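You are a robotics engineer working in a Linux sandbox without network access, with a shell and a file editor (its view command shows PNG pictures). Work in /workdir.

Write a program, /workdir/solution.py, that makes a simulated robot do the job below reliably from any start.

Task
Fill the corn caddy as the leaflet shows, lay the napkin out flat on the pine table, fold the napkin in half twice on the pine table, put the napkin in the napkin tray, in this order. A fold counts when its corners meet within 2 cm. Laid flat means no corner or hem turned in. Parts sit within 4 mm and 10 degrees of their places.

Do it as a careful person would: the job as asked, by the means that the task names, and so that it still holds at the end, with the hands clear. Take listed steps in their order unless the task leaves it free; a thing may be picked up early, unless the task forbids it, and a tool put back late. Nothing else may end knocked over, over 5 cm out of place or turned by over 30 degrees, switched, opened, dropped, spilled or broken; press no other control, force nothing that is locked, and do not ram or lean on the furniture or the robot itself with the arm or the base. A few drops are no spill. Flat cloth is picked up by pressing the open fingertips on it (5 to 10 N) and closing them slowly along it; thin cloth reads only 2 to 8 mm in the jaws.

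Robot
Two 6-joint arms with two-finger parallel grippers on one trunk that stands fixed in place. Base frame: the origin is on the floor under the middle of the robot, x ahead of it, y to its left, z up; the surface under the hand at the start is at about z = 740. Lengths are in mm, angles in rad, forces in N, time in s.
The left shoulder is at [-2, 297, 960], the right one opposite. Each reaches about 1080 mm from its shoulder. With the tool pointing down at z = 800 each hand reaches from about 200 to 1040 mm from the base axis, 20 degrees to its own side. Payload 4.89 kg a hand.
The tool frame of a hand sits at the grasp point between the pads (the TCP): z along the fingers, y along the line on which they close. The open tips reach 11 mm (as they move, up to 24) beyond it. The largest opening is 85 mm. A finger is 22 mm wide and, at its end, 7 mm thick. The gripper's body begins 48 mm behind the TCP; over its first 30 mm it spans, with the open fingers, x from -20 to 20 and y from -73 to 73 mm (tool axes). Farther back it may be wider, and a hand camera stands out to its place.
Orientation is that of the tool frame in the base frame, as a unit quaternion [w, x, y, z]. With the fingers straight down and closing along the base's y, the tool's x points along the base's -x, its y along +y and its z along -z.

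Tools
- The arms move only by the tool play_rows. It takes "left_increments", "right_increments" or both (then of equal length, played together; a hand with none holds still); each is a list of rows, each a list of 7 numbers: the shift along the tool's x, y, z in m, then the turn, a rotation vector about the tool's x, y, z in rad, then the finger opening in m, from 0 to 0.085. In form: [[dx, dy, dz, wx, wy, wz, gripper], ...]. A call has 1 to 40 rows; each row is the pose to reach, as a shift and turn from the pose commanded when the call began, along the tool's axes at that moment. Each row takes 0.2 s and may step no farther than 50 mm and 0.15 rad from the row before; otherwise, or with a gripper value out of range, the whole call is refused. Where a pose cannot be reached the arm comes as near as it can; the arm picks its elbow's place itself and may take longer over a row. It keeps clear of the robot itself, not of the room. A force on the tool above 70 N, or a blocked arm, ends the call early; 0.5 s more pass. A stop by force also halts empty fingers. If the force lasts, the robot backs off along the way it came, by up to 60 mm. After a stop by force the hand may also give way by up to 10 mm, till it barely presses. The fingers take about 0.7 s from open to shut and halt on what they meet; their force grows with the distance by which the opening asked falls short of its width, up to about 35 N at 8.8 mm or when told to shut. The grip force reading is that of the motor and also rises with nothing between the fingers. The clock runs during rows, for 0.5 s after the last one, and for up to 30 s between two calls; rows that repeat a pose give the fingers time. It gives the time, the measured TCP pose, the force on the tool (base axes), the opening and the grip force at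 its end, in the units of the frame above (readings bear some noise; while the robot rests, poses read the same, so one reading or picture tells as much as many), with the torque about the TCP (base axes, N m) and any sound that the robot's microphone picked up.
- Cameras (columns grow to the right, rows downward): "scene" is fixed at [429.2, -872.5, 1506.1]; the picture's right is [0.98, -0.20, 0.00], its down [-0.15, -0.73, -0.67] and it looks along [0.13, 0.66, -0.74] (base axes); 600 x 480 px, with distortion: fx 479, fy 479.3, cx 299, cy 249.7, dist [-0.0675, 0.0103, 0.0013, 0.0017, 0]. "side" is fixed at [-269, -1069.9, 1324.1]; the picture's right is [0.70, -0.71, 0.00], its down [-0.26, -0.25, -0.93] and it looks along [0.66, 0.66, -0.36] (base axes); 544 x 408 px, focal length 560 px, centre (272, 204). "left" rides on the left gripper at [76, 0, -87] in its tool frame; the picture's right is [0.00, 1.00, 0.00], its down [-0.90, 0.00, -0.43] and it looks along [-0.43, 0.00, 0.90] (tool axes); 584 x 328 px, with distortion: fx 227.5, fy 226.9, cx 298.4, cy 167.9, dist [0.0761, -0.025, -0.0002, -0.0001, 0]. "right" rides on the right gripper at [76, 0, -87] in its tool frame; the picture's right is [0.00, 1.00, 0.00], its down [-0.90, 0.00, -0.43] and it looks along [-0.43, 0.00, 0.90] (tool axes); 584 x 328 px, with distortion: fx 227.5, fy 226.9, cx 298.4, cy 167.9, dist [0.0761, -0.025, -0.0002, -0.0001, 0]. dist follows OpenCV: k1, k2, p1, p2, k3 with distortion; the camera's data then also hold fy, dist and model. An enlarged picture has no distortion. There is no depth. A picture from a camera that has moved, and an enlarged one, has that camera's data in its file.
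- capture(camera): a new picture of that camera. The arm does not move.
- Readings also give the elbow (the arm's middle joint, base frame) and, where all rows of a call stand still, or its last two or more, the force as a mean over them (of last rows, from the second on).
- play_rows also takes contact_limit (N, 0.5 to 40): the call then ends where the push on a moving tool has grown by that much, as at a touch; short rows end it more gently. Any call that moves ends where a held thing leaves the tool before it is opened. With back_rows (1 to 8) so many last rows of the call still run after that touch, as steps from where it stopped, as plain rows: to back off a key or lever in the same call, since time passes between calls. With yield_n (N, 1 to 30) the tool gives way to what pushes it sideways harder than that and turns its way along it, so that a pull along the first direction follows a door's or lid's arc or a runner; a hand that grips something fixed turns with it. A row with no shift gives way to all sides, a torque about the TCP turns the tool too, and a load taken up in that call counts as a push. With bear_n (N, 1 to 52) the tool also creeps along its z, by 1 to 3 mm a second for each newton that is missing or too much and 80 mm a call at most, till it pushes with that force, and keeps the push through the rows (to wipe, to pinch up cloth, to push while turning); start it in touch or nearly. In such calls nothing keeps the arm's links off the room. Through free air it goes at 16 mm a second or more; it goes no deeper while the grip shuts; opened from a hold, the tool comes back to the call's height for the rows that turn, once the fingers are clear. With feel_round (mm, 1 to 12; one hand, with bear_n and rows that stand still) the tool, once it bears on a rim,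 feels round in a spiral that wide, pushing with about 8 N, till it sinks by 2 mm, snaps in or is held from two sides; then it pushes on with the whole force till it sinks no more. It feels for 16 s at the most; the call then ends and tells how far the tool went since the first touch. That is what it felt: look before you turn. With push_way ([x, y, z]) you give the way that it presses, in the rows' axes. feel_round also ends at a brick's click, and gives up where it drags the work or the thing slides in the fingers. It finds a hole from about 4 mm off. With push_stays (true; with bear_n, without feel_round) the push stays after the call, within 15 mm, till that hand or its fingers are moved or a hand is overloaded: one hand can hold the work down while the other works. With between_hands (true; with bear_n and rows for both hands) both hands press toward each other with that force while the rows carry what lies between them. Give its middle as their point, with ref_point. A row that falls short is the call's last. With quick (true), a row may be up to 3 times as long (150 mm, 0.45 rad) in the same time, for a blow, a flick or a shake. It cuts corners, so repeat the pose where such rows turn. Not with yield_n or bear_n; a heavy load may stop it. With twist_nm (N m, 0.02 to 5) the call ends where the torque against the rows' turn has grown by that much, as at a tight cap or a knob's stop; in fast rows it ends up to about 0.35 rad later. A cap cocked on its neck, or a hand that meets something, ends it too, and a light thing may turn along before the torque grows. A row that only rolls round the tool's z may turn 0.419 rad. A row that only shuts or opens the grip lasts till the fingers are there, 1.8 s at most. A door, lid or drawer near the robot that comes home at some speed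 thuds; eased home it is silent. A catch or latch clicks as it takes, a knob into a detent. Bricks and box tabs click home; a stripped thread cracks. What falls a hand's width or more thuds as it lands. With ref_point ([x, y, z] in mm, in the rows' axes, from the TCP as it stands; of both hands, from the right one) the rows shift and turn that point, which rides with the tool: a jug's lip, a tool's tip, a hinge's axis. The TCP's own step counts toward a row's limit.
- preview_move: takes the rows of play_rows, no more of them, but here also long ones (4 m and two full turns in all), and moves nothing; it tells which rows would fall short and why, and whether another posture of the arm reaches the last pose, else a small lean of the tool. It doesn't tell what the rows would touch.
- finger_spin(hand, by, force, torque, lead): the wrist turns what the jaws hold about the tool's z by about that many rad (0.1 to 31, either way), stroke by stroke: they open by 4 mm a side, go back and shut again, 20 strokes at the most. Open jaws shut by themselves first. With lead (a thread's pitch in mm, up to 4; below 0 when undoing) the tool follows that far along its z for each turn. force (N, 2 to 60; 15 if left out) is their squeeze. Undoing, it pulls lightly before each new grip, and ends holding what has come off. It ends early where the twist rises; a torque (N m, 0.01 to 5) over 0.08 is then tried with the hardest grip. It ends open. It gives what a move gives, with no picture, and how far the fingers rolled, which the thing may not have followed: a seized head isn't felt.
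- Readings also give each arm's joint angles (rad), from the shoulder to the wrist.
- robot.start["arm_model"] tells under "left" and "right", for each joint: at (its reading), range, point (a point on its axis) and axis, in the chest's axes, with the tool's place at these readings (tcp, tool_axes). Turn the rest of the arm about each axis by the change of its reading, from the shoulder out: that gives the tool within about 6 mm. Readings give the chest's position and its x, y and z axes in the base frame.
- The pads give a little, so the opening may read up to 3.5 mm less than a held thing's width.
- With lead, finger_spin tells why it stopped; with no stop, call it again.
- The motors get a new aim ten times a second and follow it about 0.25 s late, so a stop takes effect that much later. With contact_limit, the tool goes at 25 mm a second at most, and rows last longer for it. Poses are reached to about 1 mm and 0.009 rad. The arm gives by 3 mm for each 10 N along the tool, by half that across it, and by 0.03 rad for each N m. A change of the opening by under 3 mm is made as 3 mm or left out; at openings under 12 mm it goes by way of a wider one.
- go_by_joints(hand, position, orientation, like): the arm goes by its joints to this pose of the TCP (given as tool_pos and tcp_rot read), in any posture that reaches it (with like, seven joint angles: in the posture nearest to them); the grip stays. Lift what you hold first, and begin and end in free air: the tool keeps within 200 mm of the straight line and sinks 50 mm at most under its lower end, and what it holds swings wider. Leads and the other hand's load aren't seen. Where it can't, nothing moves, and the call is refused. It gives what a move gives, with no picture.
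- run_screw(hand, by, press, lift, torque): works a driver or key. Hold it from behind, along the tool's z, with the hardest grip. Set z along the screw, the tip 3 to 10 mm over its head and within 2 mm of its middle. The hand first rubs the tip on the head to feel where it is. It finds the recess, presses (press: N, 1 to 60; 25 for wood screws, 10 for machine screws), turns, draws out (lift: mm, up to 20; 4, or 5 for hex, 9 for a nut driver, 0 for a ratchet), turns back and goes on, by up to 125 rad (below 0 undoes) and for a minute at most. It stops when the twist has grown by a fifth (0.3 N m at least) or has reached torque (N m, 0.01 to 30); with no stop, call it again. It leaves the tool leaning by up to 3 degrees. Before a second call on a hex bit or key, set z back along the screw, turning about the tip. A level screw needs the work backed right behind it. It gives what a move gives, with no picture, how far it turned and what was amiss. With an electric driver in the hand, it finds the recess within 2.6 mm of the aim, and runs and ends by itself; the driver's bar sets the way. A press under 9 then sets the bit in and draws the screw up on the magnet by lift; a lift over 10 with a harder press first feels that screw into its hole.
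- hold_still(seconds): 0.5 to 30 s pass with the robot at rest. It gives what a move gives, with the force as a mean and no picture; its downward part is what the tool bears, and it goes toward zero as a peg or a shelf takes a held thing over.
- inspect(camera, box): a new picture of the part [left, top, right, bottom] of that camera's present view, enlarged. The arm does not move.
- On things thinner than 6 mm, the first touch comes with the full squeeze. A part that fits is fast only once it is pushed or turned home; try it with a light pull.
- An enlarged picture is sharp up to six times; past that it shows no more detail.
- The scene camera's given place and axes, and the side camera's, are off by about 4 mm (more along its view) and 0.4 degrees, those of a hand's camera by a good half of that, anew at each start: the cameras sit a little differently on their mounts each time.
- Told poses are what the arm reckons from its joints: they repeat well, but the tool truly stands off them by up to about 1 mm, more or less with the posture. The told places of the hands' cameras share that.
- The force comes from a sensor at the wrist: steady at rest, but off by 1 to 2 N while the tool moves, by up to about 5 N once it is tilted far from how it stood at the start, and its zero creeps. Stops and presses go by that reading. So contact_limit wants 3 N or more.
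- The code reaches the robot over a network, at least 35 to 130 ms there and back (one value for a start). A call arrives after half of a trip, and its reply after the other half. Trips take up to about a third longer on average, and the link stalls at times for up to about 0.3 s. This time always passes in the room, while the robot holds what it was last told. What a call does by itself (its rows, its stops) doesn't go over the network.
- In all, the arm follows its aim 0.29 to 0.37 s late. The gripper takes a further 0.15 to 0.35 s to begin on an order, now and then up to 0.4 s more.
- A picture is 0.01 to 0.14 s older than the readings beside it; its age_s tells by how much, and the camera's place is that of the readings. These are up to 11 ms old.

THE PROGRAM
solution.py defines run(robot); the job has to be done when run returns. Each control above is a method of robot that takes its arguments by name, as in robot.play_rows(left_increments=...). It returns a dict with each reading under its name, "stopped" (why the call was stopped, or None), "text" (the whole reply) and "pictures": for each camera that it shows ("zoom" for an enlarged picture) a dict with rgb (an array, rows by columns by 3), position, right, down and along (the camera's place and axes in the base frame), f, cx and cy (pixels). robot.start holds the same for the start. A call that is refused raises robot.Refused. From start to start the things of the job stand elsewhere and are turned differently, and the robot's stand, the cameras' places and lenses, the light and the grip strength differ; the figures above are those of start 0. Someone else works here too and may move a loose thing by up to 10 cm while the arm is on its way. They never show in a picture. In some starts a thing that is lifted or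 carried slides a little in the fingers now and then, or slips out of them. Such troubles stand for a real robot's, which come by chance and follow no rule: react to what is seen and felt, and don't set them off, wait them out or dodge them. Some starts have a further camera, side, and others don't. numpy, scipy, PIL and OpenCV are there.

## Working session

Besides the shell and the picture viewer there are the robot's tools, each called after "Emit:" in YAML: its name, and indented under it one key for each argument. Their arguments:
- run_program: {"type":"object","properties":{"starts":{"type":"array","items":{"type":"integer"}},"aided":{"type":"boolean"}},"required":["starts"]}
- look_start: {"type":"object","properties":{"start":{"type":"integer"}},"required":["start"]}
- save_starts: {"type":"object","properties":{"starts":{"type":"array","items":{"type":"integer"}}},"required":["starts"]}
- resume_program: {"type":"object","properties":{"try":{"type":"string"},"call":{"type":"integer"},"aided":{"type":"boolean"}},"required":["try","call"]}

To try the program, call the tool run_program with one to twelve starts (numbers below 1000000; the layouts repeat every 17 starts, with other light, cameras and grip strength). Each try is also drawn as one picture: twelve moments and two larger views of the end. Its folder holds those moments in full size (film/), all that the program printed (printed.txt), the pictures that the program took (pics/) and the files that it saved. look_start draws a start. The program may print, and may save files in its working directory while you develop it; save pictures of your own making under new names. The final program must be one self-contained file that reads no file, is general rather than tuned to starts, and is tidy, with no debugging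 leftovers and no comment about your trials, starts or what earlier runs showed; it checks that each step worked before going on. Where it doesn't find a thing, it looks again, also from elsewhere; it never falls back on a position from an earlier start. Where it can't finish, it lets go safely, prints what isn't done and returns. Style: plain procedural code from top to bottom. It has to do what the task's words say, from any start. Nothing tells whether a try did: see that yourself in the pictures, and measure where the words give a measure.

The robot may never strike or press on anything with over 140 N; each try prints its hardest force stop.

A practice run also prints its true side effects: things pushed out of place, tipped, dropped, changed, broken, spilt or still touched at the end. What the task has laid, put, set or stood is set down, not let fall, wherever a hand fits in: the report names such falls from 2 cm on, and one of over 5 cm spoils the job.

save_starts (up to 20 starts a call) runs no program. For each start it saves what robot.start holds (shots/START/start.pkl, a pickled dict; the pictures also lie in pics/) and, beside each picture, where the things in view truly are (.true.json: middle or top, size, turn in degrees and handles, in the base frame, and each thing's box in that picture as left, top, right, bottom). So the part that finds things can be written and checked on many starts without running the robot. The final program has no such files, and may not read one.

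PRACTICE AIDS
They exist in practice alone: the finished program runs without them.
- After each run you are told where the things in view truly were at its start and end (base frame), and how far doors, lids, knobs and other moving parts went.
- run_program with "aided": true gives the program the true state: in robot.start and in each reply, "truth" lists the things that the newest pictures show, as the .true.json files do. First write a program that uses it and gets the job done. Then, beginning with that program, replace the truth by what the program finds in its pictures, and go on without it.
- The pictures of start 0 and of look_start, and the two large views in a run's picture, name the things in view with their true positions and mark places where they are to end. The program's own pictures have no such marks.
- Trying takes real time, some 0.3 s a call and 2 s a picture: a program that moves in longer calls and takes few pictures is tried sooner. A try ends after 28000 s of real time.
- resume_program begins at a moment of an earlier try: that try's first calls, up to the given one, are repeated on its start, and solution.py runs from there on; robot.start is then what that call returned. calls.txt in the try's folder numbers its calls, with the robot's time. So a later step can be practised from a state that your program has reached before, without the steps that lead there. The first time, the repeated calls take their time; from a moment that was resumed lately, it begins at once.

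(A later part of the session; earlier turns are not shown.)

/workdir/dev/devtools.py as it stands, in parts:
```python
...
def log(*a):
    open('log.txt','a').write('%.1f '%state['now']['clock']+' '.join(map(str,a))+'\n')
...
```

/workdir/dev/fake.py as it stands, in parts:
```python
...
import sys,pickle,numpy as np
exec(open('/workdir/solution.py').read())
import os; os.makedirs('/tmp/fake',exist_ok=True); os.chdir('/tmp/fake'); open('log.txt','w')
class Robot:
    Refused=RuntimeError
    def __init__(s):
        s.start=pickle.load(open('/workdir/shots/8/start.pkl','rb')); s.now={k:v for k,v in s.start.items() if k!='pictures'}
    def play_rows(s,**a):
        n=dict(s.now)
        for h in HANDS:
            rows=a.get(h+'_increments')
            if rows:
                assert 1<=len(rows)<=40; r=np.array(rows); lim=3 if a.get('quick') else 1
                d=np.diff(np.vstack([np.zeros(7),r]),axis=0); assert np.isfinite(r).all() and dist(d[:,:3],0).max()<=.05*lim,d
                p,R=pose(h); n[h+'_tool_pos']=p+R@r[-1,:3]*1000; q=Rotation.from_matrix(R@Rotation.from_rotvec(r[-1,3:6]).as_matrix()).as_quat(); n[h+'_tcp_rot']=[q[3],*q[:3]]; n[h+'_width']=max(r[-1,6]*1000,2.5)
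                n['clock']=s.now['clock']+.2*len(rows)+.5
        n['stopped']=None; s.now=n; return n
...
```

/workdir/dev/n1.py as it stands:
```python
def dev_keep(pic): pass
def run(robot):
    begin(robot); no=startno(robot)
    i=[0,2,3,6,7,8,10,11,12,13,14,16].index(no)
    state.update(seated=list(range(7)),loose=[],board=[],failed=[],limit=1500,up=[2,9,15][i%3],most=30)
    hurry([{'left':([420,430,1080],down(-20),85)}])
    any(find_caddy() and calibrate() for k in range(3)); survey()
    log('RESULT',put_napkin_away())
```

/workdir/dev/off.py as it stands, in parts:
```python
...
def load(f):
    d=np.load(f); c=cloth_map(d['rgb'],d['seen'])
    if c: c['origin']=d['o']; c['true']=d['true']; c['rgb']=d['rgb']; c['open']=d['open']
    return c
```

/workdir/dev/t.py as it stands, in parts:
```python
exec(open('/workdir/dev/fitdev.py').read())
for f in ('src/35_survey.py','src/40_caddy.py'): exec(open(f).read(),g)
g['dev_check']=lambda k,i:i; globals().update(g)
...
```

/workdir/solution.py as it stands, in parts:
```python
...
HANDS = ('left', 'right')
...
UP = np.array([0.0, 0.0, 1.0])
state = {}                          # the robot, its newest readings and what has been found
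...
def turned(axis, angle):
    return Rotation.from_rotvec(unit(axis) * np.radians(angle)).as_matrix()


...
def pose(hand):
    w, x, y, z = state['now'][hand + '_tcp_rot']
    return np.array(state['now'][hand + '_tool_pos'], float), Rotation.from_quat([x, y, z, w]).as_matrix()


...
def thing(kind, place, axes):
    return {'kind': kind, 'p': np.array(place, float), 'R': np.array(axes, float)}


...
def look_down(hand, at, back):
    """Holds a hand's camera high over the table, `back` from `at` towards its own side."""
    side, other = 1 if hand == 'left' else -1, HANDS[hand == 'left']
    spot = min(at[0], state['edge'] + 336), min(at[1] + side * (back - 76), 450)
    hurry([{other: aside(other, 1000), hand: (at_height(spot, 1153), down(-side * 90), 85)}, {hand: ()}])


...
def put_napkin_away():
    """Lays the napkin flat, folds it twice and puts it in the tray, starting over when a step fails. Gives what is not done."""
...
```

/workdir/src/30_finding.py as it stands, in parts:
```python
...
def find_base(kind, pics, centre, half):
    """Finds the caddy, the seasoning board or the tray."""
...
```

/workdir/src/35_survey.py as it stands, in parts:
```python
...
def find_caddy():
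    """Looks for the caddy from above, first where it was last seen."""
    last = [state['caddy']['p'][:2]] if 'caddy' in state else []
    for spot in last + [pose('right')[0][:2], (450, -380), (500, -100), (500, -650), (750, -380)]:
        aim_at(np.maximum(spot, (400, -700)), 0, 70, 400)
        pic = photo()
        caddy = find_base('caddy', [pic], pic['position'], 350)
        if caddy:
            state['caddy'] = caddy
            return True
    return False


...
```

```bash
cd /workdir && python3 - <<'E'
def sub(f,a,b,n=1):
    s=open(f).read(); assert s.count(a)>=1,(f,a); open(f,'w').write(s.replace(a,b))
f='src/35_survey.py'
sub(f,"""    \"\"\"Looks for the caddy from above, first where it was last seen.\"\"\"""","""    \"\"\"Looks for the caddy from above, first where it was last seen, and never as far off as the leaflet with its drawings.\"\"\"""")
sub(f,"[pose('right')[0][:2], (450, -380), (500, -100), (500, -650), (750, -380)]","[(410, -380), (500, -380), (450, -120), (450, -640)]")
sub(f,"find_base('caddy', [pic], pic['position'], 350)","find_base('caddy', [pic], np.add(pic['position'], (50, 0, 0)), 230)")
E
sed -n '/^def patches/,/^def search/p' src/30_finding.py; ./build.sh src/*.py dev/devtools.py dev/caddytools.py dev/n1.py; python3 dev/names.py
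cat > /tmp/dry.py <<'E'
import sys,pickle,numpy as np
exec(open('/workdir/solution.py').read())
import os; os.makedirs('/tmp/fake',exist_ok=True); os.chdir('/tmp/fake'); open('log.txt','w')
src=open('/workdir/dev/fake.py').read(); exec(src[src.index('class Robot'):src.index('maps=[')])
maps=[load('/workdir/runs/%s.npz'%n) for n in sys.argv[1].split()]
def look_at_napkin(at,back=128,z=0):
    look_down(HANDS[int(at[1] < state['lane'][1] + 150)],at,back); c=maps.pop(0); log('view',c['share']); return c
def find_tray(): state['lane'][1]=-40; return True
if len(sys.argv)>2: room_to_scoop=lambda:False
state.update(edge=353,caddy=thing('caddy',(450,-400,740),turned(UP,90)),board=[],tray=thing('tray',(516,309,740),turned(UP,-6)),up=5,most=30)
try: print(put_napkin_away())
finally: print(open('log.txt').read())
E
cp /tmp/dry.py dev/dry.py
python3 dev/dry.py "037_start0/map01 037_start0/map02 037_start0/map03 037_start7/map15 037_start7/map15 043_start0/map02 040_start0/map02 040_start0/map03 040_start0/map04" | cut -c1-150; python3 dev/dry.py "037_start0/map04 037_start0/map05 043_start0/map02 043_start0/map02 040_start0/map02 040_start0/map03 040_start0/map04" x | cut -c1-150
```

```text
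def patches(shade, pics, centre, half, heights, size, most):
    """The places where all pictures show the shade over about `size`, clearest first."""
    g = np.arange(-half, half, 3.0)
    cells = centre[:2] + np.dstack(np.meshgrid(g, g)).reshape(-1, 2)
    votes = []
    for z in heights:
        points = np.c_[cells, np.full(len(cells), z)]
        maps, views = [], []
        for pic in pics:
            px = project(pic, points)
            views.append(((px >= 0) & (px < pic['rgb'].shape[1::-1])).all(1).reshape(len(g), -1))
            maps.append(smooth(sample(pic['unexplained'][..., SHADES.index(shade)], px).reshape(len(g), -1) * views[-1], size / 12))
        count = np.sum(views, 0)
        votes.append((np.sum(np.sqrt(maps) * views, 0) / np.maximum(count, min(len(pics), 2))) ** 2)
    vote = np.max(votes, 0) * (1 if size > 100 else ~cell_at(state['barred'], cells).reshape(len(g), -1))
    peaks = np.flatnonzero((vote == cv2.dilate(vote, disc(int(size / 4) + 1))) & (vote > 0.12))
    chosen = []
    for k in peaks[np.argsort(-vote.flat[peaks])]:
        if len(chosen) < most and all(dist(cells[k], other) > size * 0.7 for other in chosen):
            chosen.append(cells[k])
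    return chosen


def resting(kind, axes, spot):
    """The thing turned by `axes`, with its middle over the spot and its lowest point level with it."""
    lowest = (SHAPES[kind]['edges'][:, :3] @ axes[2]).min()
    return thing(kind, spot - at_height(axes @ SHAPES[kind]['middle'], lowest), axes)


def search(kind, near, z, postures, span, pics):
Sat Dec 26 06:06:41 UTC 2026
twice dev_keep
undefined glob 2047
unused ['optimize', 'on_plane', 'fill_caddy', 'shot', 'scene_shot', 'corner_shots', 'resumed', 'tray_view', 'counter', 'scene', 'rel', 'dev_save']
1.9 view 0.22447133505256894
1.9 PASS (array([ 0.8, -0.6]), False, True)
6.9 pinch 0 [[627,78,769],[540,-34,769]] [2.5, 2.5]
19.1 view 0.37786153540964096
19.1 PASS (array([ 1. , -0.1]), False, True)
23.9 pinch 0 [[458,26,769],[448,-106,769]] [2.5, 2.5]
35.7 view 0.7087403292997421
35.7 TURN False
44.1 under [[379,104,739],[379,-184,739]] [np.float64(85.0), np.float64(85.0)]
47.6 faces [[348,104,773],[348,-184,773]] [2.5, 2.5]
58.2 view 0.9953977385439396
58.2 STROKE [777. 119.] [12.  9.] 129.0
61.6 stroke [[785,125,771],[553,-350,1000]] [2.5, np.float64(85.0)]
65.1 view 0.9953977385439396
65.1 TURN False
73.5 under [[379,119,739],[379,-199,739]] [np.float64(85.0), np.float64(85.0)]
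77.0 faces [[348,119,773],[348,-199,773]] [2.5, 2.5]
87.6 view 0.9864391985717119
87.6 FOLD1
92.8 pinch 0 [[431,-41,769],[748,-41,769]] [2.5, 2.5]
102.8 view 0.4956635588176949
102.8 gap [6. 2.] [5. 3.]
102.8 FOLD2
110.6 under [[379,60,739],[379,-87,739]] [np.float64(85.0), np.float64(85.0)]
114.1 faces [[348,60,773],[348,-87,773]] [2.5, 2.5]
122.0 view 0.24968855385836145
123.1 view 0.26711366792303115
123.1 PASS None
123.1 FETCH left [459. 381.]
130.9 LOST [[459,381,1120],[553,-350,1050]] [2.5, np.float64(85.0)]

1.9 view 0.7682920055544534
1.9 PASS (array([ 0., -1.]), True, False)
7.3 pinch 0 [[775,57,769],[457,45,769]] [2.5, 2.5]
18.2 view 0.7842253521126761
18.2 PASS (array([ 1., -0.]), True, False)
23.0 pinch 0 [[391,108,769],[391,-198,769]] [2.5, 2.5]
32.7 view 0.9864391985717119
39.3 view 0.9864391985717119
39.3 FOLD1
44.5 pinch 0 [[431,-41,769],[748,-41,769]] [2.5, 2.5]
54.5 view 0.4956635588176949
54.5 gap [6. 2.] [5. 3.]
54.5 FOLD2
73.8 view 0.24968855385836145
74.9 view 0.26711366792303115
74.9 PASS None
74.9 FETCH left [567. 251.]
82.7 LOST [[567,251,1120],[553,-350,1050]] [2.5, np.float64(85.0)]
Traceback (most recent call last):
  File "/workdir/dev/dry.py", line 11, in <module>
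    try: print(put_napkin_away())
               ~~~~~~~~~~~~~~~^^
  File "<string>", line 1965, in put_napkin_away
  File "<string>", line 1779, in lay_flat
  File "<string>", line 1415, in find_napkin
  File "/workdir/dev/dry.py", line 7, in look_at_napkin
    look_down(HANDS[int(at[1] < state['lane'][1] + 150)],at,back); c=maps.pop(0); log('view',c['share']); return c
                                                                     ~~~~~~~~^^^
IndexError: pop from empty list
Traceback (most recent call last):
  File "/workdir/dev/dry.py", line 11, in <module>
    try: print(put_napkin_away())
               ~~~~~~~~~~~~~~~^^
  File "<string>", line 1965, in put_napkin_away
  File "<string>", line 1779, in lay_flat
  File "<string>", line 1415, in find_napkin
  File "/workdir/dev/dry.py", line 7, in look_at_napkin
    look_down(HANDS[int(at[1] < state['lane'][1] + 150)],at,back); c=maps.pop(0); log('view',c['share']); return c
                                                                     ~~~~~~~~^^^
IndexError: pop from empty list
```

```bash
cd /workdir; ls; ls src dev; wc -l src/*.py
```

```text
build.sh
dev
pics
runs
shots
solution.py
src
start0
v
dev:
base0.py
c1.py
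c2.py
c3.py
caddytools.py
cam.py
cloth.py
col.npy
devtools.py
dry.py
dv.py
e1.py
e10.py
e11.py
e12.py
e13.py
e14.py
e15.py
e16.py
e2.py
e3.py
e4.py
e5.py
e6.py
e7.py
e8.py
e9.py
fake.py
fit021.pkl
fitdev.py
flatview.py
kin.py
kv.py
last.sh
logs.sh
maps.py
mm.py
mont.py
n1.py
names.py
nap0.py
nap_v1.py
nap_v2.py
nap_v3.py
off.py
p2.py
prim.py
q1.py
sum.sh
t.py
t2.py
t3.py
t4.py
t5.py
t6.py
t7.py
t8.py
t9.py

src:
10_base.py
20_shapes.py
30_finding.py
35_survey.py
40_caddy.py
50_cloth.py
60_napkin.py
  209 src/10_base.py
  225 src/20_shapes.py
  231 src/30_finding.py
  172 src/35_survey.py
  342 src/40_caddy.py
  163 src/50_cloth.py
  633 src/60_napkin.py
 1975 total
```

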